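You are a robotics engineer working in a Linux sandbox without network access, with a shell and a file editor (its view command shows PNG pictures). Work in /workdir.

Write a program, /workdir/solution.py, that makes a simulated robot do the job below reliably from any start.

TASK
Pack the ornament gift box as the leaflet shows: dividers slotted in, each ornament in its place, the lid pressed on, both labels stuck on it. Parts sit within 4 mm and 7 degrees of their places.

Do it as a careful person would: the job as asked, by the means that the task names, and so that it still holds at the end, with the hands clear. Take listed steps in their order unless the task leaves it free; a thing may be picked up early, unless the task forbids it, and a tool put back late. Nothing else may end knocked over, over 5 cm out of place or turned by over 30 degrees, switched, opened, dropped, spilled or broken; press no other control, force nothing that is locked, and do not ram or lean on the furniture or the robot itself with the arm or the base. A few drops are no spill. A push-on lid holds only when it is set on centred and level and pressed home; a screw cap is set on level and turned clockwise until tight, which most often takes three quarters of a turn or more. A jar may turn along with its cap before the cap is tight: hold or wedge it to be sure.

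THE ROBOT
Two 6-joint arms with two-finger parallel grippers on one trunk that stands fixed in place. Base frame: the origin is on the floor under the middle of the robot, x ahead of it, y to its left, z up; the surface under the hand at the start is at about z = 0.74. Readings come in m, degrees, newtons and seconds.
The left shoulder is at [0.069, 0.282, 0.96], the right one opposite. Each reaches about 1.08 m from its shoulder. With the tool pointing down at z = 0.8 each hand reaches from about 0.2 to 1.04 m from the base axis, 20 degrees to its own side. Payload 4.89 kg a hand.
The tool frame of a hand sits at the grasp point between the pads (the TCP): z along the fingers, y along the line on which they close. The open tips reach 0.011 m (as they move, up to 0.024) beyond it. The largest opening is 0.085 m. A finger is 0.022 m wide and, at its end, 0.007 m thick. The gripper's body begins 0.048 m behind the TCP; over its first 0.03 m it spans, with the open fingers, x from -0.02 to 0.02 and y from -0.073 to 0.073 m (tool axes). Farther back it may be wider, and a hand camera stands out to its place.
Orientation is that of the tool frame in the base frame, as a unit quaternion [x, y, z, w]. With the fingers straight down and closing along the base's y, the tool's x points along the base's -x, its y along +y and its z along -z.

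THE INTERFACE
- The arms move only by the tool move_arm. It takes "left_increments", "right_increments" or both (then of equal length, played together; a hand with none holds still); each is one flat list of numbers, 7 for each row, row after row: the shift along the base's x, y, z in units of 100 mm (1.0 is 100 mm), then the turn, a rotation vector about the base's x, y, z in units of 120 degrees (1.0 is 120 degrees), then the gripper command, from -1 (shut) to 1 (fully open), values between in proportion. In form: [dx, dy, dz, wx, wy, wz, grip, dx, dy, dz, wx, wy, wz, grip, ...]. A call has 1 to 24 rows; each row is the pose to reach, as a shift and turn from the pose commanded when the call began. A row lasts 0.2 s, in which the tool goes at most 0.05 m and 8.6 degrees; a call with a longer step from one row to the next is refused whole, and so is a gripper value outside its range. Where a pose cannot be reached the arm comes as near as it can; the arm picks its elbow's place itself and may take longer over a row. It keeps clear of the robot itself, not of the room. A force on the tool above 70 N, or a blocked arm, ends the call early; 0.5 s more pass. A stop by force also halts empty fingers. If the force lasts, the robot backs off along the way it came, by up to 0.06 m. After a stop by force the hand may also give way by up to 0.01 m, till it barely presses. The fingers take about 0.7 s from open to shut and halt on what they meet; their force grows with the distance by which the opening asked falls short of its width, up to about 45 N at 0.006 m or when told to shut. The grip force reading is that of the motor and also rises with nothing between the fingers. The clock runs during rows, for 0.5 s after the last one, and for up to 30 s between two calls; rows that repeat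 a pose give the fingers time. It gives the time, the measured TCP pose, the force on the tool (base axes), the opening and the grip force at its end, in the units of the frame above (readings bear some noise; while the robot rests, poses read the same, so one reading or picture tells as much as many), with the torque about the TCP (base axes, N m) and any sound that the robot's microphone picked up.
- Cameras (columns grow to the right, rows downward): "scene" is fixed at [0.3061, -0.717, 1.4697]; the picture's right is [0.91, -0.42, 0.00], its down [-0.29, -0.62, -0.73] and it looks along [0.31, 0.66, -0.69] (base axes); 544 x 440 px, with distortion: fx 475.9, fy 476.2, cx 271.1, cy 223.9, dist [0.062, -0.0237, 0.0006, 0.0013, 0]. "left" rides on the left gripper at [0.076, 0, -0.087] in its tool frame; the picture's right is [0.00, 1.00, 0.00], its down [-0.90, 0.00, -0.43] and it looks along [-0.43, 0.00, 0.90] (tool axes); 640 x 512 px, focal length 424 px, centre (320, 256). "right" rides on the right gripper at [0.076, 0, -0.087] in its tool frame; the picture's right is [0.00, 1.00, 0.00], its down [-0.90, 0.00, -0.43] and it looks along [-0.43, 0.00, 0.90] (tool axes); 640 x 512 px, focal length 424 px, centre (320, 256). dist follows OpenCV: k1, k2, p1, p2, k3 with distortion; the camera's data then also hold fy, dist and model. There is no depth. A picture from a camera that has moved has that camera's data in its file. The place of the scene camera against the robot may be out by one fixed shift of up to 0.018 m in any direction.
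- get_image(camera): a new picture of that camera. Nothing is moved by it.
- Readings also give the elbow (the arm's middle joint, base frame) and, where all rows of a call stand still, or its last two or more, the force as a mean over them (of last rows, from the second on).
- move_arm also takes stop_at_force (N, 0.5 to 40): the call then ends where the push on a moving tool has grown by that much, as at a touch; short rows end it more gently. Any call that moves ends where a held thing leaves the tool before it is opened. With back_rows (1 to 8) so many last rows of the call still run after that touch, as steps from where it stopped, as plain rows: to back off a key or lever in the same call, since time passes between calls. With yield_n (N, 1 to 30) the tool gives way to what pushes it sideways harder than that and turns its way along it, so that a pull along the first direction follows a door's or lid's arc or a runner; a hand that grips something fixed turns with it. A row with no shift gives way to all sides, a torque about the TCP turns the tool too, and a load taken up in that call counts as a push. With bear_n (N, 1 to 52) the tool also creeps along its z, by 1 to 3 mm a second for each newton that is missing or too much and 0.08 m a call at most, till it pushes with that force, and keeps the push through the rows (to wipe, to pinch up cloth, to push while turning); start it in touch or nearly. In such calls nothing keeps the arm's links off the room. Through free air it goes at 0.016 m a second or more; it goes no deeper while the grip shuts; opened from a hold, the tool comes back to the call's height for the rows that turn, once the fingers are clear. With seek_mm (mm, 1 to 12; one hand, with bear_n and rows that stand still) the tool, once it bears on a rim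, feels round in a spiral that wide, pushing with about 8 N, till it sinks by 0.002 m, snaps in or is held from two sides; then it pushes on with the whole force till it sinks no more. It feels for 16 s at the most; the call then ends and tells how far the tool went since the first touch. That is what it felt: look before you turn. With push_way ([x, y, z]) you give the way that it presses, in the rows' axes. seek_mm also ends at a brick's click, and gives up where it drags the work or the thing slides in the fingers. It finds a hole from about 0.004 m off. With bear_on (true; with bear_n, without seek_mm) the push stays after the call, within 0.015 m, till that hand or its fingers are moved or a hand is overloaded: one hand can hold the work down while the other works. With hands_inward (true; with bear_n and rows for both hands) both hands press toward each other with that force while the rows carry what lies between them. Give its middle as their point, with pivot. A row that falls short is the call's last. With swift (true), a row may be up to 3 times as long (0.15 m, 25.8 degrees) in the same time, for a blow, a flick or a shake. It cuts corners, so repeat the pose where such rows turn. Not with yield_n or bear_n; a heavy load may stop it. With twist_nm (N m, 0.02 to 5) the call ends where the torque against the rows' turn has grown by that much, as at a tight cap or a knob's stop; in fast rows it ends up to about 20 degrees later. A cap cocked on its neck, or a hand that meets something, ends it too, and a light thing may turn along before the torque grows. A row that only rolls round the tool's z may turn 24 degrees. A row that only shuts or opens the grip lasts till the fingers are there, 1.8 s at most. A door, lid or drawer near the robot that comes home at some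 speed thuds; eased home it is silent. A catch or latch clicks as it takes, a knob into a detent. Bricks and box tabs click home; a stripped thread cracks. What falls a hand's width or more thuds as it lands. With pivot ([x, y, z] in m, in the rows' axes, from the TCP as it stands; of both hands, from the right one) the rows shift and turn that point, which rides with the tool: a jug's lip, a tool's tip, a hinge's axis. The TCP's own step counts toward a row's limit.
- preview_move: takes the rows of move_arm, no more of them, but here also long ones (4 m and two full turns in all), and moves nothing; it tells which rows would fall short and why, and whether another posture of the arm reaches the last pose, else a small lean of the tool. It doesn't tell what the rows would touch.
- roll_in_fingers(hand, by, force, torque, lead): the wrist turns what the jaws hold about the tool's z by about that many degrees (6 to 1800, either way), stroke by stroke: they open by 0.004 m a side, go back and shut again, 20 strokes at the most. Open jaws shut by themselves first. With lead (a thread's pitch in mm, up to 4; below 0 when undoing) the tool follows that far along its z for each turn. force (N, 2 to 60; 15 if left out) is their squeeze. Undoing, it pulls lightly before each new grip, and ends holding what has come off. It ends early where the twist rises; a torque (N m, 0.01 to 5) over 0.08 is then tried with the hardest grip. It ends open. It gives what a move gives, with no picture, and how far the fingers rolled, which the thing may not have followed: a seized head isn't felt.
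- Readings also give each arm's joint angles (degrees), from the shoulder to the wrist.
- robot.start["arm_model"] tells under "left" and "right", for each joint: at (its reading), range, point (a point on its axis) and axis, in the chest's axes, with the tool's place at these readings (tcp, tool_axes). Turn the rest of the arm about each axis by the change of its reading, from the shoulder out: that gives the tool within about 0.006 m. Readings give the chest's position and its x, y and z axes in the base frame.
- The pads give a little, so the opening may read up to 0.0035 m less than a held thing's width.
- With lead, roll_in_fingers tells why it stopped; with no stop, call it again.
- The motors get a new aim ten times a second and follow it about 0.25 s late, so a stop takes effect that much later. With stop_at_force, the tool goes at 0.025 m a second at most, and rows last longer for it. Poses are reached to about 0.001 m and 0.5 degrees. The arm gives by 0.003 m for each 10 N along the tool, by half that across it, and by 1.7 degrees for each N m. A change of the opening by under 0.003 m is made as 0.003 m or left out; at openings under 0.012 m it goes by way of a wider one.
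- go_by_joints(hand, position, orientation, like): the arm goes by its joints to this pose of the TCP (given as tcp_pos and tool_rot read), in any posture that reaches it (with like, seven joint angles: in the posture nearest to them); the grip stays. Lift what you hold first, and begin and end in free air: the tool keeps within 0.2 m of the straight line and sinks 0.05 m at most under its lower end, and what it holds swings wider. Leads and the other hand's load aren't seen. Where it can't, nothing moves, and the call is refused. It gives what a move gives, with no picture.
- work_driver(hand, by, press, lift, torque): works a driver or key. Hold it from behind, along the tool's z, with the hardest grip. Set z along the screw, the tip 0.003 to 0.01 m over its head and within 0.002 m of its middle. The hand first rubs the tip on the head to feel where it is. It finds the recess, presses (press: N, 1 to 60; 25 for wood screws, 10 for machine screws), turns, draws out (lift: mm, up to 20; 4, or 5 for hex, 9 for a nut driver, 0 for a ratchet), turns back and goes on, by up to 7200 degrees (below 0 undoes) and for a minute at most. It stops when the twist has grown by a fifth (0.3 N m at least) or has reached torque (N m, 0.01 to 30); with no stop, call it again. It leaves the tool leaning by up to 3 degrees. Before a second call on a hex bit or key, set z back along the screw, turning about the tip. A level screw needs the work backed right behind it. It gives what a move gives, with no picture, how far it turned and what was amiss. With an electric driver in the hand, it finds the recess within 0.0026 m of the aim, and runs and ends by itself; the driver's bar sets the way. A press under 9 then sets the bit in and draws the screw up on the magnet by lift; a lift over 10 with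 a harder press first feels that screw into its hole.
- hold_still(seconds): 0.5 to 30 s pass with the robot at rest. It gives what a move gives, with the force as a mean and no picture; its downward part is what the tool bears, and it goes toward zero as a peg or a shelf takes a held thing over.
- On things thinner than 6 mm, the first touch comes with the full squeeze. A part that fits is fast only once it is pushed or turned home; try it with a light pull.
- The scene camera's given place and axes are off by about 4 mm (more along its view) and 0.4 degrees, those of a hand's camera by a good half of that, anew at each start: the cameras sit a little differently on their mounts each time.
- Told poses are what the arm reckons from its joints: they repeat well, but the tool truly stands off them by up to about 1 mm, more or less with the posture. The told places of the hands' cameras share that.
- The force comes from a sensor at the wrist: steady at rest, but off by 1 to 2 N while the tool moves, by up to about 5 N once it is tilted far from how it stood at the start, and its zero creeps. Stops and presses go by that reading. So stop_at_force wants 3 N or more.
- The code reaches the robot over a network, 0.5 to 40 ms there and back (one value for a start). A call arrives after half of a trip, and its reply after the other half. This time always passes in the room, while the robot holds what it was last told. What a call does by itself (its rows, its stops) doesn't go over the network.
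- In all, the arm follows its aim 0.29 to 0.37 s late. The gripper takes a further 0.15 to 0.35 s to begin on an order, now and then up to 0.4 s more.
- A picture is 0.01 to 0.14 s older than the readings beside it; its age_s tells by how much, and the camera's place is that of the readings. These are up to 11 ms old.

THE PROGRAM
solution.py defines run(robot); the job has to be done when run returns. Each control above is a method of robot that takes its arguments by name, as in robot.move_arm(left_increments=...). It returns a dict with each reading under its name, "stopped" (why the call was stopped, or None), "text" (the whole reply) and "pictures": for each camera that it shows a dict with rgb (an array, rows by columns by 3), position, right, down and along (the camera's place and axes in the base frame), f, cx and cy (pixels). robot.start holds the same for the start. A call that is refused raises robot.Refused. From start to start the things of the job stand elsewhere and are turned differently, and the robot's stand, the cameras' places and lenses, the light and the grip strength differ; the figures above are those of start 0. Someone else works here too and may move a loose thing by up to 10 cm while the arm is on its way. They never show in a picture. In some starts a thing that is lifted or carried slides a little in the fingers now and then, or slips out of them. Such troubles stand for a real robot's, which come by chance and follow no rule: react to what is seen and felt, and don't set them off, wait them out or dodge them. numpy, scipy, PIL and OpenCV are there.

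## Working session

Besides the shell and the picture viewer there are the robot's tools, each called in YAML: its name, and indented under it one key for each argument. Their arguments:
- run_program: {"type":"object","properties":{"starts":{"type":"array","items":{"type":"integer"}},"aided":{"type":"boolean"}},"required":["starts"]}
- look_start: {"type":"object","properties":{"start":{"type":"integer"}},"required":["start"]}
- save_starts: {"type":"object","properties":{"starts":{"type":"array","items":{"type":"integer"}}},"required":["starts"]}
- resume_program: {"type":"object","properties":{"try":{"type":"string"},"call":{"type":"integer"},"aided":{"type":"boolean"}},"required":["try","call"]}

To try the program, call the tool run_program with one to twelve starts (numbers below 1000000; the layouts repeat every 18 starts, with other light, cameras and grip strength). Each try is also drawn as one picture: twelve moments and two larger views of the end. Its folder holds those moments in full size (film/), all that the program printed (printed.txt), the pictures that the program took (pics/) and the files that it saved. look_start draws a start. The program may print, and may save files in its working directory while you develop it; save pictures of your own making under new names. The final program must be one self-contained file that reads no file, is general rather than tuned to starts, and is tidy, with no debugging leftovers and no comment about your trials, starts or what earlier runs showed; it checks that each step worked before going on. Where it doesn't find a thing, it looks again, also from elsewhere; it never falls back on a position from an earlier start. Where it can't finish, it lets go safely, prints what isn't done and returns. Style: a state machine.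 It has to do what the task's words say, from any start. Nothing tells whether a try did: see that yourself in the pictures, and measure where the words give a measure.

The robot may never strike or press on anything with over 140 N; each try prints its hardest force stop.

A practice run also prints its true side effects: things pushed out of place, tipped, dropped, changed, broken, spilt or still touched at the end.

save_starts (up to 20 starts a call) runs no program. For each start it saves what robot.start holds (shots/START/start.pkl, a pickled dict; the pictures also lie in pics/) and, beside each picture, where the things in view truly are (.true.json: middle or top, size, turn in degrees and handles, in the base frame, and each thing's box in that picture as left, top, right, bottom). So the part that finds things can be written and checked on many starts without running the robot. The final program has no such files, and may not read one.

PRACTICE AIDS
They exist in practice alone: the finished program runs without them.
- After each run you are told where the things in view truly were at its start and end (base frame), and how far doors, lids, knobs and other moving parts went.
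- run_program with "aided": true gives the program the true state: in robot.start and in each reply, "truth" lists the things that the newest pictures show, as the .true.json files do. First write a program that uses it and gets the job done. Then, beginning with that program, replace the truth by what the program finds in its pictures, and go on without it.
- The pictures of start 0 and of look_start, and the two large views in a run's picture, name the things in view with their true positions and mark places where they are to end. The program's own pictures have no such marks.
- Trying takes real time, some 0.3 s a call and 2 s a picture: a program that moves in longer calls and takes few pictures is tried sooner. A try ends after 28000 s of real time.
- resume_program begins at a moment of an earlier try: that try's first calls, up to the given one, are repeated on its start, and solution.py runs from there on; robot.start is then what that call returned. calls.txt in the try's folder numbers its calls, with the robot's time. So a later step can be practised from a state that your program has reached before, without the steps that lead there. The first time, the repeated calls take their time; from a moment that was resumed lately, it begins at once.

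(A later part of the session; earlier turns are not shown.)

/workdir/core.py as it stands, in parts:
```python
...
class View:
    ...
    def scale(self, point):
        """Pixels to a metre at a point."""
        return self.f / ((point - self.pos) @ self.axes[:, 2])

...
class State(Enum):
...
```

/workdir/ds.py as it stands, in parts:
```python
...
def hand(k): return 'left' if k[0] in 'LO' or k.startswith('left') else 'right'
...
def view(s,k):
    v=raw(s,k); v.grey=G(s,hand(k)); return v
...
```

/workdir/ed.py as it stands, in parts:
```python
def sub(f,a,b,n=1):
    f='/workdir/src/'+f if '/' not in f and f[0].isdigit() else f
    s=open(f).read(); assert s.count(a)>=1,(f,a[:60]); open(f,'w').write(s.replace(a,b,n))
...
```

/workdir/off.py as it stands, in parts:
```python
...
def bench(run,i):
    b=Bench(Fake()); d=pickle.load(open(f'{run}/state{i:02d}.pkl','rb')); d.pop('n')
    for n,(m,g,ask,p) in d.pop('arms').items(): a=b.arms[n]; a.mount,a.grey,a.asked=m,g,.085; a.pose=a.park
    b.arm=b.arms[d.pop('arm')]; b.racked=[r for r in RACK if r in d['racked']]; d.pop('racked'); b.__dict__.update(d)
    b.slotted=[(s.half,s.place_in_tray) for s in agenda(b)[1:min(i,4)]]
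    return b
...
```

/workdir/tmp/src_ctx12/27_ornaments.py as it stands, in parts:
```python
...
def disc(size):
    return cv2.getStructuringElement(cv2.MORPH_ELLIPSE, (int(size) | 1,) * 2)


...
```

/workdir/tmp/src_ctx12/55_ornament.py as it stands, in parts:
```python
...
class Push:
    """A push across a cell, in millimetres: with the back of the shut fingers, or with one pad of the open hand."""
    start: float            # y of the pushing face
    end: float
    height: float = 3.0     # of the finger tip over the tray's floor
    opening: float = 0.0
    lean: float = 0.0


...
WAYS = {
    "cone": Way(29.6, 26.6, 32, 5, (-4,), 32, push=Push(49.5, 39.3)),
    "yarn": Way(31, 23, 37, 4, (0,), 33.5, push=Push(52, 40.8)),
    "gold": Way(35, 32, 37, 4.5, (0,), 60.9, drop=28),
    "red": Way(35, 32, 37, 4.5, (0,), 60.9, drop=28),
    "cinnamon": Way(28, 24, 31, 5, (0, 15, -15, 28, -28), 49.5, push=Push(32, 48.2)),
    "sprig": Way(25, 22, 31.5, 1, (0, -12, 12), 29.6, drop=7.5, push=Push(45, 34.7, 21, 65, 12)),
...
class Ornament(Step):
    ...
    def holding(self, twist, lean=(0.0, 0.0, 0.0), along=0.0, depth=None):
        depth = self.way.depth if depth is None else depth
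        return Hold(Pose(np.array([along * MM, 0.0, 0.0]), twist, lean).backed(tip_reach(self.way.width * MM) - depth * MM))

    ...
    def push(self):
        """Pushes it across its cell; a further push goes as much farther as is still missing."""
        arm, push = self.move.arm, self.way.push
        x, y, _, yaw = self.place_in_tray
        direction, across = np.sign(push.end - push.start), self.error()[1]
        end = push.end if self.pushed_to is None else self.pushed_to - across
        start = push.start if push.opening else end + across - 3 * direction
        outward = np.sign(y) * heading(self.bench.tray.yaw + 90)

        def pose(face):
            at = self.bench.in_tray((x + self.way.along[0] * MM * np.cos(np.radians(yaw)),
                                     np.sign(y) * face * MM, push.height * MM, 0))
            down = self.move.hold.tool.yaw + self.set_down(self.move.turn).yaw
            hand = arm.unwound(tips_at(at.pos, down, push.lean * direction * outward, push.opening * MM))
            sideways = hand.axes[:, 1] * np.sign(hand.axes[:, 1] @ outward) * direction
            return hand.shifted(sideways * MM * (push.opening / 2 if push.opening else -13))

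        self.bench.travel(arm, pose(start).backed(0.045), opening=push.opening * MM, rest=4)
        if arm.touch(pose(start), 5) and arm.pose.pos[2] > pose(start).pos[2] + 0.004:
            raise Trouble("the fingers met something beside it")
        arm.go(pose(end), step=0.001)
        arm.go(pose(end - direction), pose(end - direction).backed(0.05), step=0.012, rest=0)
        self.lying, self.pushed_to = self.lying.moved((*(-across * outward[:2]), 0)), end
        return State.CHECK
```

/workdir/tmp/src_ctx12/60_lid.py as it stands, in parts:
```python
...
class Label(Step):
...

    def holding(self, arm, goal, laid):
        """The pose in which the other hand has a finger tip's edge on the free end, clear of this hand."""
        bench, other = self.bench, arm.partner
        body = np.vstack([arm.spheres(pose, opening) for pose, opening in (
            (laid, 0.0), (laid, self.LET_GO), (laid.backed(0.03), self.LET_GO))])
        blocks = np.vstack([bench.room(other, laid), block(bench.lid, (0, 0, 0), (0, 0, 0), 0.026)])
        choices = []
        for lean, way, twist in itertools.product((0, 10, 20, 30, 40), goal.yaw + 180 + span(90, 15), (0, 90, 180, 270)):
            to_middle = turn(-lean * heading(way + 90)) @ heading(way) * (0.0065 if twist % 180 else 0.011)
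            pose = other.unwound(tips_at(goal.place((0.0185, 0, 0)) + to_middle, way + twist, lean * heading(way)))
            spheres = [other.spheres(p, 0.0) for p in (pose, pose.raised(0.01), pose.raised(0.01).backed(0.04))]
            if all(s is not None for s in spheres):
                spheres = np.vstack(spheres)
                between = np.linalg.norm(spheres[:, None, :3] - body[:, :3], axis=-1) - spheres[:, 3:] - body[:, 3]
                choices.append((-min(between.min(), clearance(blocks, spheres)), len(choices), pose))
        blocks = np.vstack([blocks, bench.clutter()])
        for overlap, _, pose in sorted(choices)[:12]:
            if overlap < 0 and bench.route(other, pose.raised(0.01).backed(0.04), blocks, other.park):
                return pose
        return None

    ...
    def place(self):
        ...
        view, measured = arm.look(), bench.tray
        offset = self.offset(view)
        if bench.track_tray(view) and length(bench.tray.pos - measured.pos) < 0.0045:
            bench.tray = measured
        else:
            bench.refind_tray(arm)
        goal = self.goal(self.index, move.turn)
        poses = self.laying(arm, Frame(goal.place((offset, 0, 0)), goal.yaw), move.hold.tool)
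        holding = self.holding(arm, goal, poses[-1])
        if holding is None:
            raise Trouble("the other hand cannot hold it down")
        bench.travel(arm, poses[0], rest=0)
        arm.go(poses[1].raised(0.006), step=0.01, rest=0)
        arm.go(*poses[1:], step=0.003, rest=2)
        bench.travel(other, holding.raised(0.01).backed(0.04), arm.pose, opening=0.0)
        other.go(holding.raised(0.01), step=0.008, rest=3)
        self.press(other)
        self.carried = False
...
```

```bash
cd /workdir && sed -n 284,340p src/60_lid.py; cat src/50_steps.py
```

```text
        return arm.unwound(tips_at(dispenser.place((-0.0328, LABEL_ROWS[index], 0.0005)), dispenser.yaw + side,
                                   lean * heading(dispenser.yaw)))

    def find_move(self, index, turned):
        """A way in which a label can be taken and laid, starting with both arms parked; None if there is none."""
        bench, goal = self.bench, self.goal(index, turned)
        for slope, arm, side in itertools.product((30, 45), bench.nearer_first(bench.dispenser.pos), (90, -90)):
            tool = Pose(np.zeros(3), side, (slope, 0, 0))
            poses, room = self.laying(arm, goal, tool), bench.room(arm)
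            if not (bench.is_free(arm, poses + [poses[-1].backed(0.03)] + self.pressing(arm, goal, side), 0.033, room)
                    and self.holding(arm, goal, poses[-1])):
                continue
            for lean in (45, 38, 30):
                pick, opening = self.pinch(arm, index, side, lean), 0.046 * np.cos(np.radians(lean))
                way = bench.route(arm, pick.backed(0.03), room)
                if (way and bench.is_free(arm, [pick, pick.backed(0.03), pick.raised(0.05)], opening,
                                          np.vstack([room, bench.clutter()[2:]]))
                        and self.can_go(arm, pick.backed(0.03), poses[0]) and arm.reaches(*way, pick)):
                    return Move(arm, pick, opening, Hold(tool), turn=turned)
        return None

    def plan(self):
        """The first label settles which way round both go on: so that the arms can do both."""
        bench = self.bench
        for arm in (bench.arm.partner, bench.arm):
            bench.make_way(arm)
        options = [[self.find_move(index, turned) for index in range(self.index, 2)]
                   for turned in ((0, 180) if bench.label_turn is None else (bench.label_turn,))]
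        move = max(options, key=lambda moves: sum(
            100 + length(move.pick.lean) - length(move.hold.tool.lean) for move in moves if move))[0]
        if move is None:
            raise Trouble("no arm can take it")
        return move

    def pick(self):
        bench = self.bench
        self.move = move = self.plan()
        arm = move.arm
        bench.measure_tray(arm)
        bench.travel(arm, move.pick.backed(0.03), opening=move.opening, rest=2)
        view = arm.look()
        score, frame = home_in([view], self.on_dispenser, bench.dispenser, 0.004, 0.0)
        if score < 0.3:
            return State.FIND
        bench.dispenser = fit_outline([view], self.on_dispenser, frame, free=2)[1]
        move.pick = self.pinch(arm, self.index, move.hold.tool.yaw, length(move.pick.lean))
        arm.go(move.pick.backed(0.025), rest=0)
        if arm.touch(move.pick, 5):
            raise Trouble("the fingers met something on the way to it")
        arm.grip(0.0)
        arm.go(move.pick.raised(0.05), step=0.005)
        if self.is_on_dispenser(arm.look()):
            raise Trouble("it did not come off the dispenser")
        self.carried, bench.label_turn = True, move.turn
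        return State.PLACE

    def offset(self, view):


# ------------------------------------------------------------------ the steps of the job

class State(Enum):
    FIND = "find"           # measure the part from close by
    SEARCH = "search"       # look over the whole table again
    PICK = "pick"
    MAKE_ROOM = "make_room"  # drag it to where the fingers can get round it
    SET_ASIDE = "set_aside"  # put it down where it can be taken in a better way
    HAND_OVER = "hand_over"
    PLACE = "place"
    CHECK = "check"
    CORRECT = "correct"
    RECOVER = "recover"
    WAIT = "wait"           # for an earlier step, which has to be done again
    DONE = "done"


@dataclass
class Move:
    """How a part is to be taken and held; with `aside`, it goes there instead of to its place."""
    arm: Arm
    pick: Pose
    opening: float
    hold: Hold
    aside: Frame = None
    turn: float = 0.0       # of a part that fits both ways round


class Step:
    """One step of the leaflet. Each state is a method that returns the next state."""
    vital = True            # the later steps make no sense without it

    def __init__(self, bench, name):
        self.bench, self.name = bench, name
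        self.move = None
        self.over = False
        self.flaw = None    # what is amiss with it although it is over
        self.visits = Counter()

    def search(self):
        self.bench.survey()
        for view in self.bench.views:
            self.bench.note(view)
        return State.FIND

    def recover(self):
        arm = self.bench.arm
        if arm.pose.pos[2] < CRUISE - 0.03:
            arm.follow(arm.pose.backed(0.05), step=0.015)
        if arm.load is not None and arm.holds:
            return State.PLACE
        arm.load = None
        return State.CHECK

    def judge(self, distance, angle):
        """Notes it if the part is too far from its place, in millimetres or degrees."""
        if distance > 4 or abs(angle) > 7:
            self.flaw = f"it seems to be {distance:.0f} mm and {abs(angle):.0f} degrees off its place"

    def let_go(self):
        """Puts down whatever is still held, on a bare part of the table."""
        bench = self.bench
        arm = next((arm for arm in bench.arms.values() if arm.load is not None and arm.holds), None)
        if arm is None:
            return
        hold = Hold.of(Frame(arm.pose.pos, 0.0), arm.pose)
        blocks = np.vstack([bench.room(arm), bench.clutter()[1:]])
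        for spot, yaw in itertools.product(bench.free_spots(), sorted(span(180, 30), key=abs)):
            low = hold.pose(arm, Frame(spot + 0.026 * UP, yaw))
            if bench.is_free(arm, [low], arm.opening + 0.01, blocks) and self.can_go(arm, low.at_height(CRUISE)):
                bench.travel(arm, low.at_height(CRUISE))
                arm.touch(low, 4)
                arm.grip(arm.opening + 0.01)
                arm.go(arm.pose.backed(0.05), step=0.012)
                return
        raise Trouble("there is no room to put it down")

    def grasp_gap(self, arm, pick, opening, width, blocks):
        """How freely a hand can come down to a pick and close there."""
        return min(clearance(blocks, arm.spheres(pose, fingers)) for pose, fingers in (
            (pick, opening), (pick, width), (pick.backed(0.02), opening), (pick.backed(0.05), OPEN)))

    def can_go(self, arm, *goals):
        """Whether an arm can go to these poses one after the other."""
        path = [arm.pose]
        for goal in goals:
            way = self.bench.route(arm, goal, self.bench.room(arm), path[-1])
            if way is None:
                return False
            path += way
        return True

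    def hover(self):
        """Takes the open hand to just over the pick, and a picture from there."""
        self.bench.travel(self.move.arm, self.move.pick.backed(0.05), opening=OPEN, rest=2)
        return self.move.arm.look()

    def come_down(self):
        """Goes on from `hover` to the pick."""
        arm, pick = self.move.arm, self.move.pick
        arm.grip(self.move.opening)
        arm.go(pick.backed(0.035), rest=0)
        if arm.touch(pick, 6) and length(arm.pose.pos - pick.pos) > 0.0045:
            raise Trouble("the fingers met something on the way down")

    def take(self, squeeze, widths, points, radius):
        """Grips the part, which has spheres of that radius round its points."""
        arm = self.move.arm
        arm.squeeze(squeeze, self.move.pick)
        if not arm.holds and squeeze - 0.003 > widths[0]:
            arm.squeeze(squeeze - 0.0032, self.move.pick)
        if not (arm.holds and widths[0] < arm.opening < widths[1]):
            found = arm.opening
            arm.grip(self.move.opening)
            raise Trouble(f"the fingers closed to {found / MM:.1f} mm")
        arm.load = self.move.hold.load(points, radius)

    def lift(self):
        self.move.arm.go(self.move.pick.backed(0.06), step=0.012, rest=0)

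    def show_tray(self, pose, **options):
        """Carries the part to a pose over the tray and measures the tray from there."""
        arm = self.move.arm
        self.bench.travel(arm, pose, rest=2, **options)
        if not arm.holds:
            raise Trouble("it has slipped out of the fingers")
        view = arm.look()
        if not self.bench.track_tray(view):
            arm.go(pose.shifted(-0.05 * heading(pose.yaw)), rest=2)
            behind = arm.look()
            arm.go(pose)
            if not self.bench.track_tray(view, behind):
                self.bench.refind_tray(arm)
                raise Trouble("the tray was not where it had been")
        return view

    def roomy_shifts(self, body, spine, blocks, reach):
        """Level shifts of a thing, given as points, that leave more room round some point of its spine; the best first."""
        blocks = blocks[blocks[:, 2] + blocks[:, 14] + blocks[:, 15] > body[:, 2].min() + 0.003]
        body = np.c_[body, np.zeros(len(body))]

        def room(shift):
            return min(0.055, max(clearance(blocks, np.r_[point + shift, 0.0][None]) for point in spine))

        least, shifts = min(clearance(blocks, body), 0.0) - 0.0015, []
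        for way in bearing(spine[-1] - spine[0]) + np.arange(0, 360, 15):
            for distance in np.arange(0.004, reach, 0.004):
                shift = distance * heading(way)
                if clearance(blocks, body + np.r_[shift, 0.0]) < least:
                    break
                shifts.append((room(shift) - 0.1 * distance, shift))
        return [shift for gain, shift in sorted(shifts, key=lambda s: -s[0]) if gain > room(0.0)]

    def drag(self, point, yaw, stroke, hold_tray, but=None):
        """Sets the shut finger tips down at a point, on a thing or behind it, and draws them sideways so that it
        slides or rolls along. False if the arms cannot do it."""
        bench = self.bench
        for lean, arm, twist in itertools.product((0, 20), bench.nearer_first(point), (0, 180)):
            blocks = np.vstack([bench.room(arm), bench.clutter(but)[1:]])
            start = arm.unwound(tips_at(point, yaw + twist, lean * heading(arm.outward(point))))
            path = [start.raised(0.003).shifted(share * stroke) for share in np.linspace(0, 1, 8)]
            if not (bench.is_free(arm, path + [path[0].raised(0.02)], 0.0, blocks)
                    and self.can_go(arm, start.raised(0.025))):
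                continue
            holding = hold_tray and self.holding_tray(arm, [path[0], path[-1], path[-1].raised(0.05)])
            if holding is None:
                continue
            bench.travel(arm, start.raised(0.025), opening=0.0, rest=3)
            arm.touch(start.raised(-0.006), 3, step=0.002)
            if holding:
                bench.travel(arm.partner, holding.raised(0.01), arm.pose, opening=0.0, rest=3)
                self.press(arm.partner)
            arm.wipe(stroke, 4)
            if holding:
                arm.partner.follow(holding.raised(0.05), step=0.01)
            bench.arm = arm
            return True
        return False

    def draw_tray_from(self, point):
        """Slides the tray a little away from a point beside it. False if there is no room for that."""
        bench, tray = self.bench, self.bench.tray
        inward = np.clip(tray.local(point), (-0.11, -0.08, 0), (0.11, 0.08, 0)) - flat(tray.local(point))
        body = tray.place(corners(span(0.112, 0.014), span(0.082, 0.0137), (-0.035,)))
        blocks = np.vstack([bench.clutter(but=tray)[1:], bench.leaflet_block()])
        for distance, way in itertools.product((0.035, 0.018), (0, 30, -30, 55, -55)):
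            stroke = distance * heading(tray.yaw + bearing(inward) + way)
            if clearance(blocks, np.c_[body + stroke, np.zeros(len(body))]) > 0.006:
                for cell in tray.place(corners((0.0,), (-0.04, 0.04), (FLOOR - RIM,))):
                    if self.drag(cell - stroke / 2, tray.yaw + 90, stroke, False):
                        bench.tray = replace(tray, pos=tray.pos + stroke)
                        return True
        return False

    def holding_tray(self, arm, poses):
        """A pose in which the other hand has its finger tips on the tray's rim, clear of an arm at these poses."""
        bench, other = self.bench, arm.partner
        blocks = np.vstack([bench.room(other, pose) for pose in poses] + [bench.clutter()])
        rim = np.vstack([corners((-0.1105, 0.1105), (-0.04, 0.04), (0.0,)),
                         corners((-0.085, 0.0, 0.085), (-0.0805, 0.0805), (0.0,))])
        points = sorted(bench.tray.place(rim), key=lambda point: length(point - other.park.pos))
        for lean, point, yaw in itertools.product((0, 20), points, span(135, 45)):
            inward = heading(bearing(poses[0].pos - point))
            pose = other.unwound(tips_at(point, other.outward(point) + yaw, lean * inward))
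            if (bench.is_free(other, [pose.raised(0.01), pose.raised(0.05)], 0.0, blocks)
                    and bench.route(other, pose.raised(0.01), blocks, other.park)):
                return pose
        return None

    def press(self, arm):
        """Leans the finger tips on what is under them, with some 15 N."""
        if not arm.touch(arm.pose.raised(-0.02), 8, step=0.002):
            raise Trouble("the fingers met nothing to press on")
        arm.follow(arm.pose.raised(-0.0065), step=0.0015, rest=4)

    def feel_top(self, arm, point, yaw, force):
        """Presses on a point with shut fingers: how much higher than expected it was found."""
        pose = arm.unwound(tips_at(point, yaw))
        self.bench.travel(arm, pose.raised(0.025), opening=0.0, rest=3)
        met = arm.touch(pose.raised(-0.009), force)
        height = arm.actual.pos[2] - pose.pos[2] if met else -np.inf
        arm.go(pose.raised(0.025), rest=0)
        return height


class Survey(Step):
    """Finds what stands on the table, and each hand camera's error on its mount."""

    def __init__(self, bench):
        super().__init__(bench, "looking over the table")
        self.views = []

    def find(self):
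        bench = self.bench
        bench.survey()
        self.views += bench.views
        tray_score, tray = find_tray(self.views)
        leaflet_score, leaflet = find_leaflet(self.views)
        dispenser_score, dispenser = find_dispenser(self.views)
        rack_score, rack = find_rack(self.views, RACK, tray) if tray else (0.0, None)
        if tray_score < 0.25 or min(leaflet_score, dispenser_score, rack_score) < 0.11:
            return State.FIND
        bench.tray, bench.leaflet, bench.dispenser, bench.rack = tray, leaflet, dispenser, rack
        bench.left_wall = find_left_wall(self.views)
        for view in bench.views:
            bench.note(view)
        return State.CHECK

    def check(self):
        bench = self.bench
        for arm in bench.arms.values():
            views = []
            for side, height in ((-80, 0.19), (-80, 0.06), (80, 0.06), (80, 0.19)):
                yaw = arm.outward(bench.tray.pos) + side
                bench.travel(arm, Pose(bench.tray.pos + height * UP - 0.03 * heading(yaw), yaw), opening=OPEN, rest=2)
                views.append(arm.look())
            shares, frames = zip(*(fit_at_any_depth(view, TRAY_FINE, bench.tray) for view in views))
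            mount, frame, error = calibrate(views, TRAY_FINE, frames)
            if min(shares) < 0.55 or error > 0.5 or length(mount[:3]) > 15:
                bench.refind_tray(arm)
                return State.CHECK
            arm.mount, bench.tray = mount, frame
        Lid(bench).measure()
        return State.DONE

    def recover(self):
        return State.FIND
```

```bash
cd /workdir && cat src/27_ornaments.py; cat src/40_bench.py
```

```text
# ------------------------------------------------------------------ seeing ornaments

@dataclass
class Shape:
    """An ornament as a body of revolution about its own x, lying on its side."""
    colour: str
    profile: list          # (place along x, radius) in millimetres
    rest: float            # height of its middle over what it lies on
    rough: bool = None     # tells it from the other round thing of its colour
    gaps: float = 0.0      # size of the gaps between its coloured parts

    @cached_property
    def points(self):
        angles = np.radians(np.arange(0, 360, 10))
        return MM * np.array([(s, r * np.cos(a), r * np.sin(a)) for s, r in self.profile for a in angles])

    @property
    def half(self):
        return self.points.max(0)


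def ball(radius):
    return [(radius * np.cos(a), radius * np.sin(a)) for a in np.radians(np.arange(0, 181, 10))]


SHAPES = {
    "red": Shape("red", ball(17.5), 0.0175, False),
    "gold": Shape("gold", ball(17.5), 0.0175, False),
    "yarn": Shape("red", ball(16.5), 0.016, True),
    "cone": Shape("gold", [(-19.5, 6), (-14.5, 13), (-6.5, 15.5), (1.5, 14), (10.5, 9), (17.5, 2)], 0.0148, True, 0.008),
    "cinnamon": Shape("brown", [(-50, 13), (50, 13)], 0.012, gaps=0.011),
    "sprig": Shape("green", [(-48, 5), (-36, 12), (0, 14), (28, 13), (40, 5)], 0.014, gaps=0.007),
    "bow": Shape("red", ball(22.5), 0.04, True, 0.006),
}
BERRIES = MM * np.array([(-19.3, 3.4, 11), (-1.5, 4.2, 11), (5.1, -7.3, 11), (17.8, 3.2, 11), (24.3, 3.5, 11)])
BAUBLES = ("red", "gold")
BALLS = BAUBLES + ("yarn",)


@dataclass(eq=False)
class Thing:
    kind: str
    frame: Frame
    blur: float = 1.0      # the less, the better it was seen

    def extent(self):
        """Points round its outline."""
        half = SHAPES[self.kind].half
        return self.frame.place(corners((-half[0], 0, half[0]), (-half[1], half[1]), (0.0,)))


def disc(size):
    return cv2.getStructuringElement(cv2.MORPH_ELLIPSE, (int(size) | 1,) * 2)


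def solid(view, shape, point):
    """The mask of a shape's colour, with its gaps filled as is right for a thing at that point."""
    mask = view.colours[shape.colour].astype(np.uint8)
    if shape.colour == "brown":
        mask = cv2.morphologyEx(mask, cv2.MORPH_OPEN, disc(0.003 * view.scale(point)))
    return cv2.morphologyEx(mask, cv2.MORPH_CLOSE, disc(max(shape.gaps, 0.002) * view.scale(point)))


def is_rough(view, point):
    """Whether a round thing shows dark gaps all over."""
    offsets = 0.011 * view.scale(point) * np.dstack(np.meshgrid(*[span(1, 0.05)] * 2))
    patch = cv2.GaussianBlur(np.log(view.sample(view.rgb[..., 0], view.project(point) + offsets) + 10), (0, 0), 1)
    return np.median(cv2.morphologyEx(patch, cv2.MORPH_BLACKHAT, disc(9))) > 0.01


def stencil(shape, yaw, cell):
    """A kernel that gives the share of a shape that is coloured, less half that of its surround."""
    offsets = span(shape.half[0] + 0.012, cell)
    local = np.dstack([*np.meshgrid(offsets, offsets, indexing="ij"), np.zeros((len(offsets),) * 2)]) @ spin(yaw)
    places, radii = MM * np.array(sorted(shape.profile)).T
    inside = np.abs(local[..., 1]) < np.interp(local[..., 0], places, radii, left=-1, right=-1) - MM
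    margin, around = (cv2.dilate(inside.astype(np.uint8), disc(2 * w / cell)) > 0 for w in (0.005, 0.01))
    around &= ~margin
    return (inside / inside.sum() - 0.5 * around / around.sum()).astype(np.float32)


def spot_ornaments(view, level=TABLE + 0.017, cell=0.002):
    """All that looks like an ornament in a picture, the plainest first."""
    rows, columns = view.clear.shape
    covered = view.on_level(corners((0, columns), (0, rows), (0,))[:, :2], level)
    low, high = np.maximum(covered.min(0)[:2], (0.15, -0.75)), np.minimum(covered.max(0)[:2], (1.3, 0.8))
    xs, ys = np.arange(low[0], high[0], cell), np.arange(low[1], high[1], cell)
    grid = np.dstack([*np.meshgrid(xs, ys, indexing="ij"), np.full((len(xs), len(ys)), level)])
    pixels = view.project(grid)
    seen, found = view.lookup(view.clear, pixels), []
    for kind, shape in SHAPES.items():
        mask = solid(view, shape, view.on_level(view.centre, level)).astype(np.float32)
        plan = view.sample(mask, pixels) * seen
        yaws = np.arange(0, 180, 7.5) if shape.half[0] > 0.03 else [0.0]
        scores = np.array([cv2.filter2D(plan, -1, stencil(shape, yaw, cell)) for yaw in yaws])
        best = scores.max(0)
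        for i, j in np.argwhere((best > 0.5) & (best == cv2.dilate(best, disc(0.02 / cell)))):
            if shape.rough is None or shape.rough == is_rough(view, grid[i, j]):
                found.append((best[i, j], Thing(kind, Frame(grid[i, j], float(yaws[scores[:, i, j].argmax()])))))
    things = []
    for score, thing in sorted(found, key=lambda f: -f[0]):
        if all((np.abs(t.frame.local(thing.frame.pos)) > SHAPES[t.kind].half + 0.006).any() for t in things):
            thing.blur = length(view.pos - thing.frame.pos) + (not view.sees(thing.extent()).all())
            things.append(thing)
    return things


def depth_outside(mask):
    """For each pixel, how far it lies outside the mask; negative inside."""
    outside, inside = (cv2.distanceTransform(m, cv2.DIST_L2, cv2.DIST_MASK_PRECISE) for m in (1 - mask, mask))
    return cv2.GaussianBlur(np.where(mask > 0, 0.5 - inside, outside - 0.5), (0, 0), 1)


def silhouette(view, points, count=90):
    """Points at even steps along the outline that a convex body shows."""
    pixels = view.project(points)
    ring = cv2.convexHull(pixels.astype(np.float32), returnPoints=False)[:, 0]
    ring = np.r_[ring, ring[0]]
    run = np.r_[0, np.cumsum(np.linalg.norm(np.diff(pixels[ring], axis=0), axis=1))]
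    steps = np.linspace(0, run[-1], count, endpoint=False)
    return np.column_stack([np.interp(steps, run, values) for values in points[ring].T])


def fit_ornament(views, kind, frame, yaw_play=50.0, z_play=1.0):
    """Fits an ornament's silhouette: the share of it that agrees, and its frame.
    The plays tell by how many degrees and millimetres the given frame may be out."""
    shape, start, change = SHAPES[kind], frame, np.zeros(5)
    maps = [depth_outside(solid(view, shape, frame.pos)) / (MM * view.scale(frame.pos)) for view in views]
    stiffness = np.repeat([0.02, 0.02, 1 / yaw_play, 1 / z_play, 2.0], 8) / 8 ** 0.5
    for loss, scale in (("soft_l1", 2.0), ("soft_l1", 1.0), ("cauchy", 1.0), ("cauchy", 1.0)):
        rims = [silhouette(view, frame.place(shape.points)) for view in views]
        rims = [frame.local(rim[view.sees(rim)]) for view, rim in zip(views, rims)]

        def errors(x):
            parts = [map_coordinates(m, v.project(start.moved(x[:4]).place(rim)).T[::-1], order=1, mode="nearest") - x[4]
                     for v, m, rim in zip(views, maps, rims)]
            return np.concatenate(parts + [stiffness * np.repeat(x, 8)])

        result = least_squares(errors, change, loss=loss, f_scale=scale, ftol=1e-3)
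        change, frame = result.x, start.moved(result.x[:4])
    misses = np.abs(result.fun[:-len(stiffness)])
    core = frame.place(0.6 * shape.points)
    filled = np.mean(np.concatenate([v.lookup(m, v.project(core[v.sees(core)])) < 0 for v, m in zip(views, maps)] + [[0]]))
    return filled * (misses < 1 + shape.gaps / 0.005).sum() / max(len(misses), 30), frame


def match_berries(views, frame):
    """The share of a sprig's berries that show where they should, and the frame in which they do."""
    maps = [cv2.GaussianBlur(v.colours["red"].astype(np.float32), (0, 0), 0.0015 * v.scale(frame.pos)) for v in views]
    best = (0.0, frame)
    for reach, step, yaws in ((0.012, 0.0015, np.r_[span(12, 3), 180 + span(12, 3)]), (0.002, 0.0005, span(3, 0.5))):
        heights = span(reach / 3, step) if len(views) > 1 else (0.0,)
        spots = best[1].pos + corners(span(reach, step), span(reach, step), heights)
        for yaw in best[1].yaw + yaws:
            berries = spots[:, None] + BERRIES @ spin(yaw).T
            score = np.mean([v.sample(m, v.project(berries)).mean(1) for v, m in zip(views, maps)], 0)
            if score.max() > best[0]:
                best = (float(score.max()), Frame(spots[score.argmax()], float(yaw)))
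    return best


def sphere_points(count=3000):
    heights, angles = np.linspace(-1, 1, count), np.arange(count) * np.pi * (3 - 5 ** 0.5)
    return np.column_stack([np.sqrt(1 - heights ** 2) * wave(angles) for wave in (np.cos, np.sin)] + [heights])


def squareness(view, centre, ways):
    """The cosine between some directions from a point and that to the camera."""
    return ways @ (view.pos - centre) / length(view.pos - centre)


def find_cap(view, kind, centre):
    """The direction from a bauble's middle to its cap; None unless the cap shows in front of the ball."""
    ways = sphere_points()
    ways = ways[squareness(view, centre, ways) > 0.45]
    bare = view.colours["silver"] & ~view.colours[SHAPES[kind].colour]
    spot = disc(0.0085 * view.scale(centre)).astype(np.float32)
    shares = cv2.filter2D(bare.astype(np.float32), -1, spot / spot.sum())
    score = view.lookup(shares, view.project(centre + 0.019 * ways))
    score *= view.lookup(bare, view.project(centre + 0.0175 * ways))
    if score.max() < 0.55:
        return None
    way = ways[score > score.max() - 0.05].mean(0)
    return way / length(way)


def find_low_cap(views, centre):
    """The score and direction of a cap on the underside, where it stands out light against the ball's shadow."""
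    ways = sphere_points()
    ways = ways[(ways[:, 2] > -0.68) & (ways[:, 2] < -0.4)]
    score = -0.1 * (ways[:, 2] + 0.65)
    for view in views:
        sight = (view.pos - centre) / length(view.pos - centre)
        radial = ways - np.outer(ways @ sight, sight)
        radial /= np.linalg.norm(radial, axis=1, keepdims=True)

        def lightness(radius, angles):
            points = [centre + radius * radial @ turn(angle * sight) for angle in angles]
            return np.log(view.sample(view.smooth, view.project(points)).mean(-1) + 10)

        cap = lightness(0.0192, span(8, 4))
        beside = np.minimum(*lightness(0.0192, (-21, 21)))
        bump = np.minimum(cap - lightness(0.023, span(8, 4)), cap - beside).clip(0, 0.3).mean(0)
        score += (bump - 0.02) * np.interp(np.abs(ways @ sight - 0.1), (0.4, 0.65), (1, 0))
    return score.max(), ways[score.argmax()]


# ------------------------------------------------------------------ the workplace

CRUISE = 0.88
OPEN = 0.085
WORLD = Frame(np.zeros(3), 0.0)


def block(frame, middle, half, rounding=0.0, rise=0.0):
    """An obstacle: a box with rounded edges, its +x end raised by `rise` degrees."""
    return np.r_[frame.place(middle), (spin(frame.yaw) @ turn([0.0, -rise, 0.0])).ravel(), half, rounding]


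def clearance(blocks, spheres):
    """The least gap between some blocks and some spheres."""
    if spheres is None:
        return -np.inf
    local = (spheres[:, :3] - blocks[:, None, :3]) @ blocks[:, 3:12].reshape(-1, 3, 3)
    beyond = np.abs(local) - blocks[:, None, 12:15]
    distance = np.linalg.norm(np.maximum(beyond, 0), axis=-1) + np.minimum(beyond.max(-1), 0)
    return float((distance - blocks[:, 15:] - spheres[:, 3]).min())


class Bench:
    """The two arms and all that is known of the table."""
    SURVEY = [("right", 0.55, -0.36), ("left", 0.48, 0.3), ("left", 0.86, 0.3),
              ("right", 0.88, -0.36), ("right", 0.82, -0.03), ("right", 0.48, -0.03)]

    def __init__(self, robot):
        self.arms = {name: Arm(robot, name) for name in ("left", "right")}
        self.arm = self.arms["right"]       # the one at work
        self.arm.partner, self.arms["left"].partner = self.arms["left"], self.arm
        self.tray = self.rack = self.leaflet = self.dispenser = self.lid = self.left_wall = None
        self.racked = list(RACK)
        self.slotted = []                   # half length and place of the dividers in the tray
        self.things = []                    # ornaments that are not packed
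        self.packed = []                    # places in the tray that are filled
        self.views = []                     # of the last survey
        self.surveys = 0
        self.label_turn = None              # which way round the labels go on

    # ---- obstacles

    def leaflet_block(self):
        return block(self.leaflet, LEAFLET_RISE / 2 + (0.05, 0, -0.031), (0.157, 0.212, 0.06), rise=58.3)

    def room(self, arm, other_at=None):
        """The tall obstacles for an arm; the other arm is parked unless its pose is given."""
        other = arm.partner
        spheres = other.spheres(other_at or other.park, 0.0)
        return np.array([block(WORLD, (0.0, 0, 0.4), (0.15, 0.6, 0.41)), self.leaflet_block(),
                         block(WORLD, (0.6, self.left_wall + 0.5, 1), (1, 0.5, 1)),
                         block(self.leaflet, (0.7, 0, 0), (0.5, 1, 1))]
                        + [block(WORLD, s[:3], (0, 0, 0), s[3]) for s in spheres if s[3] > 0.01])

    def boxes(self, but=None):
        """Frame, middle and half sizes of the rack, the tray's floor and walls, and the dividers that stand in them."""
        rack = [(self.rack, (0, 0, -0.035), (0.053, 0.044, 0.007))]
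        rack += [(self.rack, (0, slot[1], -0.018), (slot[0], 0.0015, 0.018)) for slot in self.racked if slot is not but]
        tray = [(self.tray, (0, 0, -0.042), (0.112, 0.082, 0.001))]
        tray += [(self.tray, (x, 0, -0.022), (0.0015, 0.082, 0.022)) for x in (-0.1105, 0.1105)]
        tray += [(self.tray, (0, y, -0.022), (0.112, 0.0015, 0.022)) for y in (-0.0805, 0.0805)]
        tray += [(self.in_tray(place), (0, 0, -0.018), (half, 0.0015, 0.018)) for half, place in self.slotted]
        return rack if but is self.tray else rack + tray

    def clutter(self, but=None, level=TABLE):
        """The table, taken to be at that level, and the low things on it."""
        blocks = [block(WORLD, (0.6, 0, level - 0.101), (1, 1, 0.1)),
                  block(self.dispenser, (-0.012, 0, -0.02), (0.04, 0.06, 0.02))]
        blocks += [block(*box) for box in self.boxes(but)]
        if self.lid and self.lid is not but:
            blocks += [block(self.lid, (0, 0, -0.015), (0.114, 0.084, 0.015)),
                       block(self.lid, (0, 0, 0), (0, 0, 0), 0.024)]
        for thing in self.things + [Thing(kind, self.in_tray(place)) for kind, place in self.packed]:
            half_length, radius = SHAPES[thing.kind].half[:2]
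            core = 0.0 if thing.kind in BALLS else max(half_length - 0.75 * radius, 0.0)
            if thing is not but:
                blocks.append(block(thing.frame, (0, 0, 0), (core, 0, 0), radius))
        return np.array(blocks)

    def is_over_tray(self, point, margin=0.0):
        return bool((np.abs(self.tray.local(point)[:2]) < np.add((0.112, 0.082), margin)).all())

    def in_tray(self, place):
        """The frame at (x, y, height over the tray's floor, yaw) of the tray."""
        return Frame(at_height(self.tray.place((place[0], place[1], 0.0)), FLOOR + place[2]), self.tray.yaw + place[3])

    # ---- moving

    def route(self, arm, goal, blocks, start=None):
        """Poses that take an arm clear over the table to a goal; None if there are none."""
        start = start or arm.pose

        def gap(pose):
            return clearance(blocks, arm.spheres(pose, arm.asked))

        def is_free(a, b):
            return all(gap(pose) >= least for pose in steps_between(a, b, 0.025, 15))

        def ways_up(pose):
            raised = [pose.at_height(max(pose.pos[2], z)).shifted(-pull * heading(arm.outward(pose.pos)))
                      for z, pull in ((CRUISE, 0), (CRUISE, 0.03), (CRUISE, 0.07), (0.95, 0), (0.95, 0.1), (1.03, 0.18))]
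            return (top for top in raised if is_free(pose, top))

        least = min(0.0, gap(goal), max(gap(start), -0.05)) - MM
        if least == -np.inf:
            return None
        for via in ([], [arm.park.at_height(0.98).shifted((0.1, -0.1 * arm.side, 0))]):
            for first in ways_up(start):
                for last in ways_up(goal):
                    path = [first, *via, last]
                    if all(is_free(a, b) for a, b in zip(path, path[1:])):
                        return path + [goal]
        return None

    def make_way(self, arm):
        """Parks the other arm."""
        other = arm.partner
        if length(other.pose.pos - other.park.pos) > 0.01:
            self.travel(other, other.park, arm.pose)

    def travel(self, arm, goal, other_at=None, **options):
        """Takes an arm to a pose, after parking the other one unless that stays at `other_at`."""
        if other_at is None:
            self.make_way(arm)
        self.arm = arm
        path = self.route(arm, goal, np.vstack([self.room(arm, other_at), self.clutter()]))
        if path is None:
            raise Trouble(f"the {arm.name} arm has no free way")
        arm.go(*path, **options)

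    def is_free(self, arm, poses, opening, blocks):
        return all(clearance(blocks, arm.spheres(pose, opening)) >= 0 for pose in poses)

    def nearer_first(self, point):
        return sorted(self.arms.values(), key=lambda arm: length(arm.base - point) - 0.1 * (arm is self.arm))

    # ---- looking

    def viewpoints(self, arm, point, distance, slant=0.0, yaws=None):
        """Free poses from which an arm sees a point; first those that look down at it with that slant."""
        blocks = np.vstack([self.room(arm), self.clutter()])
        yaws = arm.outward(point) + span(150, 30) if yaws is None else yaws
        choices = [(abs(25 + pitch - slant) + 0.06 * abs(yaw - arm.pose.yaw), yaw, pitch)
                   for yaw in yaws for pitch in (-22, -10, 0, 12, 25, 38)]
        for _, yaw, pitch in sorted(choices):
            pose = arm.unwound(aimed(point, yaw, distance, pitch * heading(yaw)))
            if self.is_free(arm, [pose], OPEN, blocks):
                yield pose

    def look_at(self, point, distance=0.22, arm=None, **options):
        """A close picture of a point, taken with an empty hand."""
        for arm in [arm] if arm else self.nearer_first(point):
            for pose in self.viewpoints(arm, point, distance, **options):
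                if self.route(arm, pose, self.room(arm)):
                    self.travel(arm, pose, opening=OPEN, rest=2)
                    return arm.look()
        raise Trouble("no arm can look there")

    def look_round(self, point, turned=0.0):
        """Slanting pictures of a point from four sides, as far as the arms can go."""
        arm, views = self.nearer_first(point)[0], []
        for yaw in arm.outward(point) + wrap(turned, 90) / 2 + np.array([-135, -45, 45, 135]):
            with suppress(Trouble):
                views.append(self.look_at(point, 0.32, arm, slant=28, yaws=yaw + span(30, 15)))
        return views

    def survey(self):
        """Pictures of the whole table from high up, each time from somewhat other places."""
        shift = 0.05 * heading(140 * self.surveys) * (self.surveys > 0)
        views = {name: [] for name in self.arms}
        for arm in (self.arm, self.arm.partner):
            if self.rack:
                self.travel(arm, arm.park, arm.partner.pose)
            arm.go(arm.pose.at_height(max(arm.pose.pos[2], 1.08)), opening=0.0 if self.surveys % 2 else OPEN)
        for (name, x, y), (next_name, *_) in zip(self.SURVEY, self.SURVEY[1:] + self.SURVEY[1:2]):
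            arm = self.arms[name]
            poses = [aimed((x, y, TABLE) + shift * (1, 0.4, 0), 0.0, 0.48, (lean, 0.0, 0.0)) for lean in range(-20, 20, 4)]
            arm.go(next(pose for pose in poses if arm.joints(pose.raised(0.01))), rest=2)
            views[name].append(arm.look())
            if name != next_name:
                arm.go(arm.park)
        for name, arm in self.arms.items():
            arm.grey = table_grey(views[name]) if arm.grey is None else arm.grey
            for view in views[name]:
                view.grey = arm.grey
        self.views = views["right"] + views["left"]
        self.surveys += 1

    def is_on_table(self, pos, view):
        """Not if what is seen there is printed on the leaflet or off the table."""
        sight = np.c_[np.linspace(view.pos, pos, 40), np.zeros(40)]
        return (clearance(self.leaflet_block()[None], sight) > 0 and pos[1] < self.left_wall
                and -0.62 < self.leaflet.local(pos)[0] < 0.2)

    def is_ornament(self, thing, view):
        """Not if it is the lid's bow or already packed."""
        pos = thing.frame.pos
        taken = [self.in_tray(place).pos for _, place in self.packed]
        taken += [view.on_level(view.project(self.lid.pos + 0.012 * UP), pos[2])] if self.lid else []
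        return self.is_on_table(pos, view) and all(length(flat(pos - p)) > 0.02 for p in taken)

    def note(self, view):
        """Brings the list of ornaments up to date with a picture."""
        spotted = [thing for thing in spot_ornaments(view) if self.is_ornament(thing, view)]

        def same(a, b):
            reach = SHAPES[a.kind].half[0] * (0.8 if max(a.blur, b.blur) > 1 else 0.3) + 0.012
            return SHAPES[a.kind].colour == SHAPES[b.kind].colour and length(flat(a.frame.pos - b.frame.pos)) < reach

        for old in list(self.things):
            new = next((thing for thing in spotted if same(old, thing)), None)
            if new and new.blur > old.blur + 0.1:
                spotted.remove(new)
            elif new or (view.sees(old.extent()).all() and length(view.pos - old.frame.pos) < old.blur + 0.1):
                self.things.remove(old)
        self.things += spotted

    def track_tray(self, *views, reach=0.005):
        """Measures the tray anew; False unless the pictures show it about where it was."""
        _, frame = home_in(views, TRAY_FINE, self.tray, reach, 400 * reach)
        share, frame = fit_outline(views, TRAY_FINE, frame, both_ways=True)
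        if share > 0.3:
            self.tray = frame
        return share > 0.3

    def measure_tray(self, arm):
        """Measures the tray from straight above, with an empty hand."""
        if not self.track_tray(self.look_at(self.tray.pos, 0.28, arm, slant=10)):
            self.refind_tray(arm)

    def refind_tray(self, arm):
        """Looks for the tray round its last place, with whatever the hand holds."""
        views = []
        for pose in itertools.islice(self.viewpoints(arm, self.tray.pos, 0.36, slant=15), 0, 8, 4):
            self.travel(arm, pose, rest=2)
            views.append(arm.look())
        spots = self.tray.pos + corners(span(0.14, 0.01), span(0.14, 0.01), (0.0,))
        score, frame = scan(views, TRAY_ROUGH, spots, self.tray.yaw + span(85, 5), 0.01)
        if score < 0.3:
            raise Trouble("the tray is not to be seen")
        self.tray = fit_outline(views, TRAY_FINE, home_in(views, TRAY_FINE, frame, 0.004, 2.0)[1])[1]

    def free_spots(self):
        """Bare places on the table where a thing can be put down for a while."""
        spots = corners(np.arange(max(0.34, self.leaflet.pos[0] - 0.52), 0.85, 0.03), np.arange(-0.4, 0.4, 0.03), (TABLE,))
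        around = corners(span(0.045, 0.015), span(0.045, 0.015), (0.0,))
        blocks = np.vstack([self.clutter()[1:], self.leaflet_block()])
        bare = []
        for spot in spots:
            kraft = [v.lookup(v.colours["kraft"], v.project(spot + around)).mean()
                     for v in self.views if v.sees(spot + around).all()]
            gap = clearance(blocks, np.r_[spot + 0.015 * UP, 0.0][None])
            if kraft and min(kraft) < 0.03 and gap > 0.065:
                bare.append((length(spot - self.tray.pos) - 4 * min(gap, 0.1), tuple(spot)))
        return [np.array(spot) for _, spot in sorted(bare)]
```

```bash
cd /workdir && cp -r src tmp/src_ctx13 && cat > /tmp/e1.py <<'EOF'
import sys; sys.path.insert(0,'/workdir')
from ed import *
sub('60_lid.py','''    def holding(self, arm, goal, laid):
        """The pose in which the other hand has a finger tip's edge on the free end, clear of this hand."""''','''    def holding(self, arm, goal, laid, slack=0.0):
        """The pose in which the other hand has a finger tip's edge on the free end, clear of this hand
        but for a slack in the margin between them."""''')
sub('60_lid.py','if overlap < 0 and bench.route','if overlap < slack and bench.route')
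sub('60_lid.py','holding = self.holding(arm, goal, poses[-1])\n        if holding is None','holding = self.holding(arm, goal, poses[-1], 0.005)\n        if holding is None')
sub('55_ornament.py','    start: float            # y of the pushing face\n','    start: float            # y of the pushing face, as far back as the walls allow\n')
sub('55_ornament.py','Push(49.5, 39.3)','Push(51.5, 39.3)')
sub('55_ornament.py','Push(52, 40.8)','Push(51.5, 40.8)')
sub('55_ornament.py','Push(32, 48.2)','Push(30.5, 48.2)')
sub('55_ornament.py','''        start = push.start if push.opening else end + across - 3 * direction
''','''        start = push.start + 1.5 * direction * min(self.visits[State.RECOVER], 2)
        if not push.opening:
            start = direction * max(direction * start, direction * (end + across) - 3)
''')
sub('55_ornament.py','(0,), 60.9, drop=28),\n    "red"','(0,), 60.3, drop=28),\n    "red"')
sub('55_ornament.py','(0,), 60.9, drop=28)','(0,), 60.3, drop=28)')
sub('27_ornaments.py','''    gaps: float = 0.0      # size of the gaps between its coloured parts
''','''    gaps: float = 0.0      # size of the gaps between its coloured parts
''')
sub('27_ornaments.py','''    if shape.colour == "brown":
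        mask = cv2.morphologyEx(mask, cv2.MORPH_OPEN, disc(0.003 * view.scale(point)))
''','''    if shape.colour in SPECKS:
        mask = cv2.morphologyEx(mask, cv2.MORPH_OPEN, disc(SPECKS[shape.colour] * view.scale(point)))
''')
sub('27_ornaments.py','BAUBLES = ("red", "gold")\n','SPECKS = {"brown": 0.003, "gold": 0.0013}       # size of the stray bits of these colours on the tray\nBAUBLES = ("red", "gold")\n')
EOF
python3 /tmp/e1.py && sh build.sh && cat sm.py | head -60; python3 sm.py 085
```

```text
import re,glob,sys
for d in sorted(glob.glob('/workdir/runs/%03d_*'%int(sys.argv[1].split(':')[0])),key=lambda d:int(d.split('start')[1])):
    if ':' in sys.argv[1] and not d.endswith('start'+sys.argv[1].split(':')[1]): continue
    out=[]
    for blk in open(d+'/log.txt').read().split('\n#'):
        i=blk.lstrip('#').split()[0]; o=[]
        done=[l for l in blk.splitlines() if 'check>done' in l]
        if done:
            m=re.search(r'TRUE \[([^]]*)\] tilt (\d+)',done[0]) or re.search(r'seen \S+ \[([^]]*)\] (\S+)',done[0]) or re.search(r'err \[([^]]*)\]()',done[0].replace('trayerr',''))
            if m: o.append(','.join('%.0f'%float(x) for x in m[1].split()[:2])+(' y%.0f'%float(m[1].split()[2]) if abs(float(m[1].split()[2]))>2.5 else '')+(' t'+m[2] if i in('8','9','10','11') and m[2] and abs(int(m[2])-50)>3 or i in('12','13','14','15') and m[2] not in('0','') else ''))
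        else: o.append('FAIL')
        for k,c in (('A','set_aside>'),('C','correct>'),('S','search>'),('F','>find')):
            n=blk.count(c)-(blk.count('set_aside>find')+blk.count('search>find') if k=='F' else 0)
            if n>(k=='C'): o.append(k+str(n))
        tr=[re.sub(r'^the [\w ]+: ','',l)[:42] for l in blk.splitlines() if l.startswith('the ')]
        o+=['<%s>'%t+('x%d'%tr.count(t) if tr.count(t)>1 else '') for t in dict.fromkeys(tr)]
        if 'left the tool' in blk: o.append('LEFT%d'%blk.count('left the tool'))
        if 'passed its limit' in blk or 'blocked' in blk: o.append('HIT')
        if 'Traceback' in blk: o.append('CRASH')
        if o: out.append(i+':'+' '.join(o))
    print(d.split('/')[-1],' | '.join(out))
085_start34 4:-0,1 | 5:2,-1 C2 | 6:-0,0 | 7:0,0 | 8:-0,-1 | 9:-1,1 | 10:1,-2 | 11:-2,-1 | 12:0,1 | 13:-1,0 | 14:-2,1 | 15:-0,-0 | 17:-1,-2 | 18:-2,-2
085_start35 4:-0,-0 | 5:0,1 | 6:2,-2 | 7:-0,-2 | 8:2,-1 | 9:-2,-0 | 10:4,-0 | 11:-2,0 A1 | 12:1,1 | 13:2,1 A1 | 14:1,0 | 15:0,1 | 17:-1,0 | 18:-1,-1
085_start36 4:0,1 | 5:0,0 | 6:1,-2 | 7:-1,0 | 8:1,-1 | 9:-2,-0 | 10:1,-1 | 11:-1,-2 | 12:1,1 | 13:0,-0 A1 | 14:0,1 | 15:-0,0 | 17:-1,-2 | 18:-1,1
085_start37 4:-0,1 | 5:0,-0 | 6:-1,-1 | 7:0,1 | 8:2,0 | 9:-2,-1 | 10:1,-1 | 11:0,0 | 12:-0,-0 | 13:0,2 A1 | 14:1,0 A1 F1 <the left arm stopped in row 8 (left hand):> LEFT2 | 15:4,0 y-179 t109 S1 | 17:0,-0 | 18:2,0
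085_start38 4:2,-0 | 5:-0,0 | 6:1,-2 | 7:1,-1 | 8:1,-2 | 9:-2,-3 t54 | 10:1,-0 | 11:-1,-1 A2 | 12:2,2 | 13:1,-1 | 14:-2,2 | 15:1,-1 | 17:-1,2 | 18:-0,2
085_start39 4:-1,2 | 5:-1,0 | 6:3,-2 | 7:0,-2 | 8:-0,-0 | 9:-4,-1 | 10:1,-1 | 11:-3,-1 | 12:0,1 | 13:-0,1 | 14:-0,-1 | 15:0,0 | 17:1,2 | 18:1,1
085_start40 4:1,0 | 5:2,1 | 6:-1,-0 | 7:2,-1 | 8:1,-1 | 9:-1,-1 | 10:2,0 | 11:-1,-1 | 12:1,0 | 13:0,-1 A1 | 14:1,2 | 15:0,-1 A1 | 17:2,1 | 18:2,0
085_start41 4:-1,-1 C2 | 5:-2,-1 | 6:-0,-3 | 7:FAIL <the fingers met something beside it>x6 | 8:1,-2 | 9:-0,1 t55 | 10:2,-4 t56 | 11:-2,-1 | 12:-1,3 | 13:-1,-1 A1 | 14:1,-1 | 15:-1,-1 A1 | 17:-0,-1 | 18:-0,-1
085_start51 3:F1 <the right arm stopped in row 6 (right hand> LEFT2 | 4:3,-0 C2 | 5:1,1 C7 <the fingers met something beside it> | 6:-1,-1 | 7:-0,-1 | 8:3,-1 | 9:-2,-4 t55 | 10:1,-1 | 11:-1,-1 A1 | 12:1,-0 | 13:2,1 | 14:-0,1 | 15:1,2 | 17:0,-0 | 18:-1,1
085_start52 4:1,1 | 5:1,0 | 6:0,-1 | 7:2,0 | 8:2,-0 | 9:0,-1 | 10:2,-0 | 11:-0,-1 | 12:0,1 | 13:0,1 | 14:0,2 | 15:1,-1 | 17:-0,1 | 18:FAIL <the other hand cannot hold it down>x6
```

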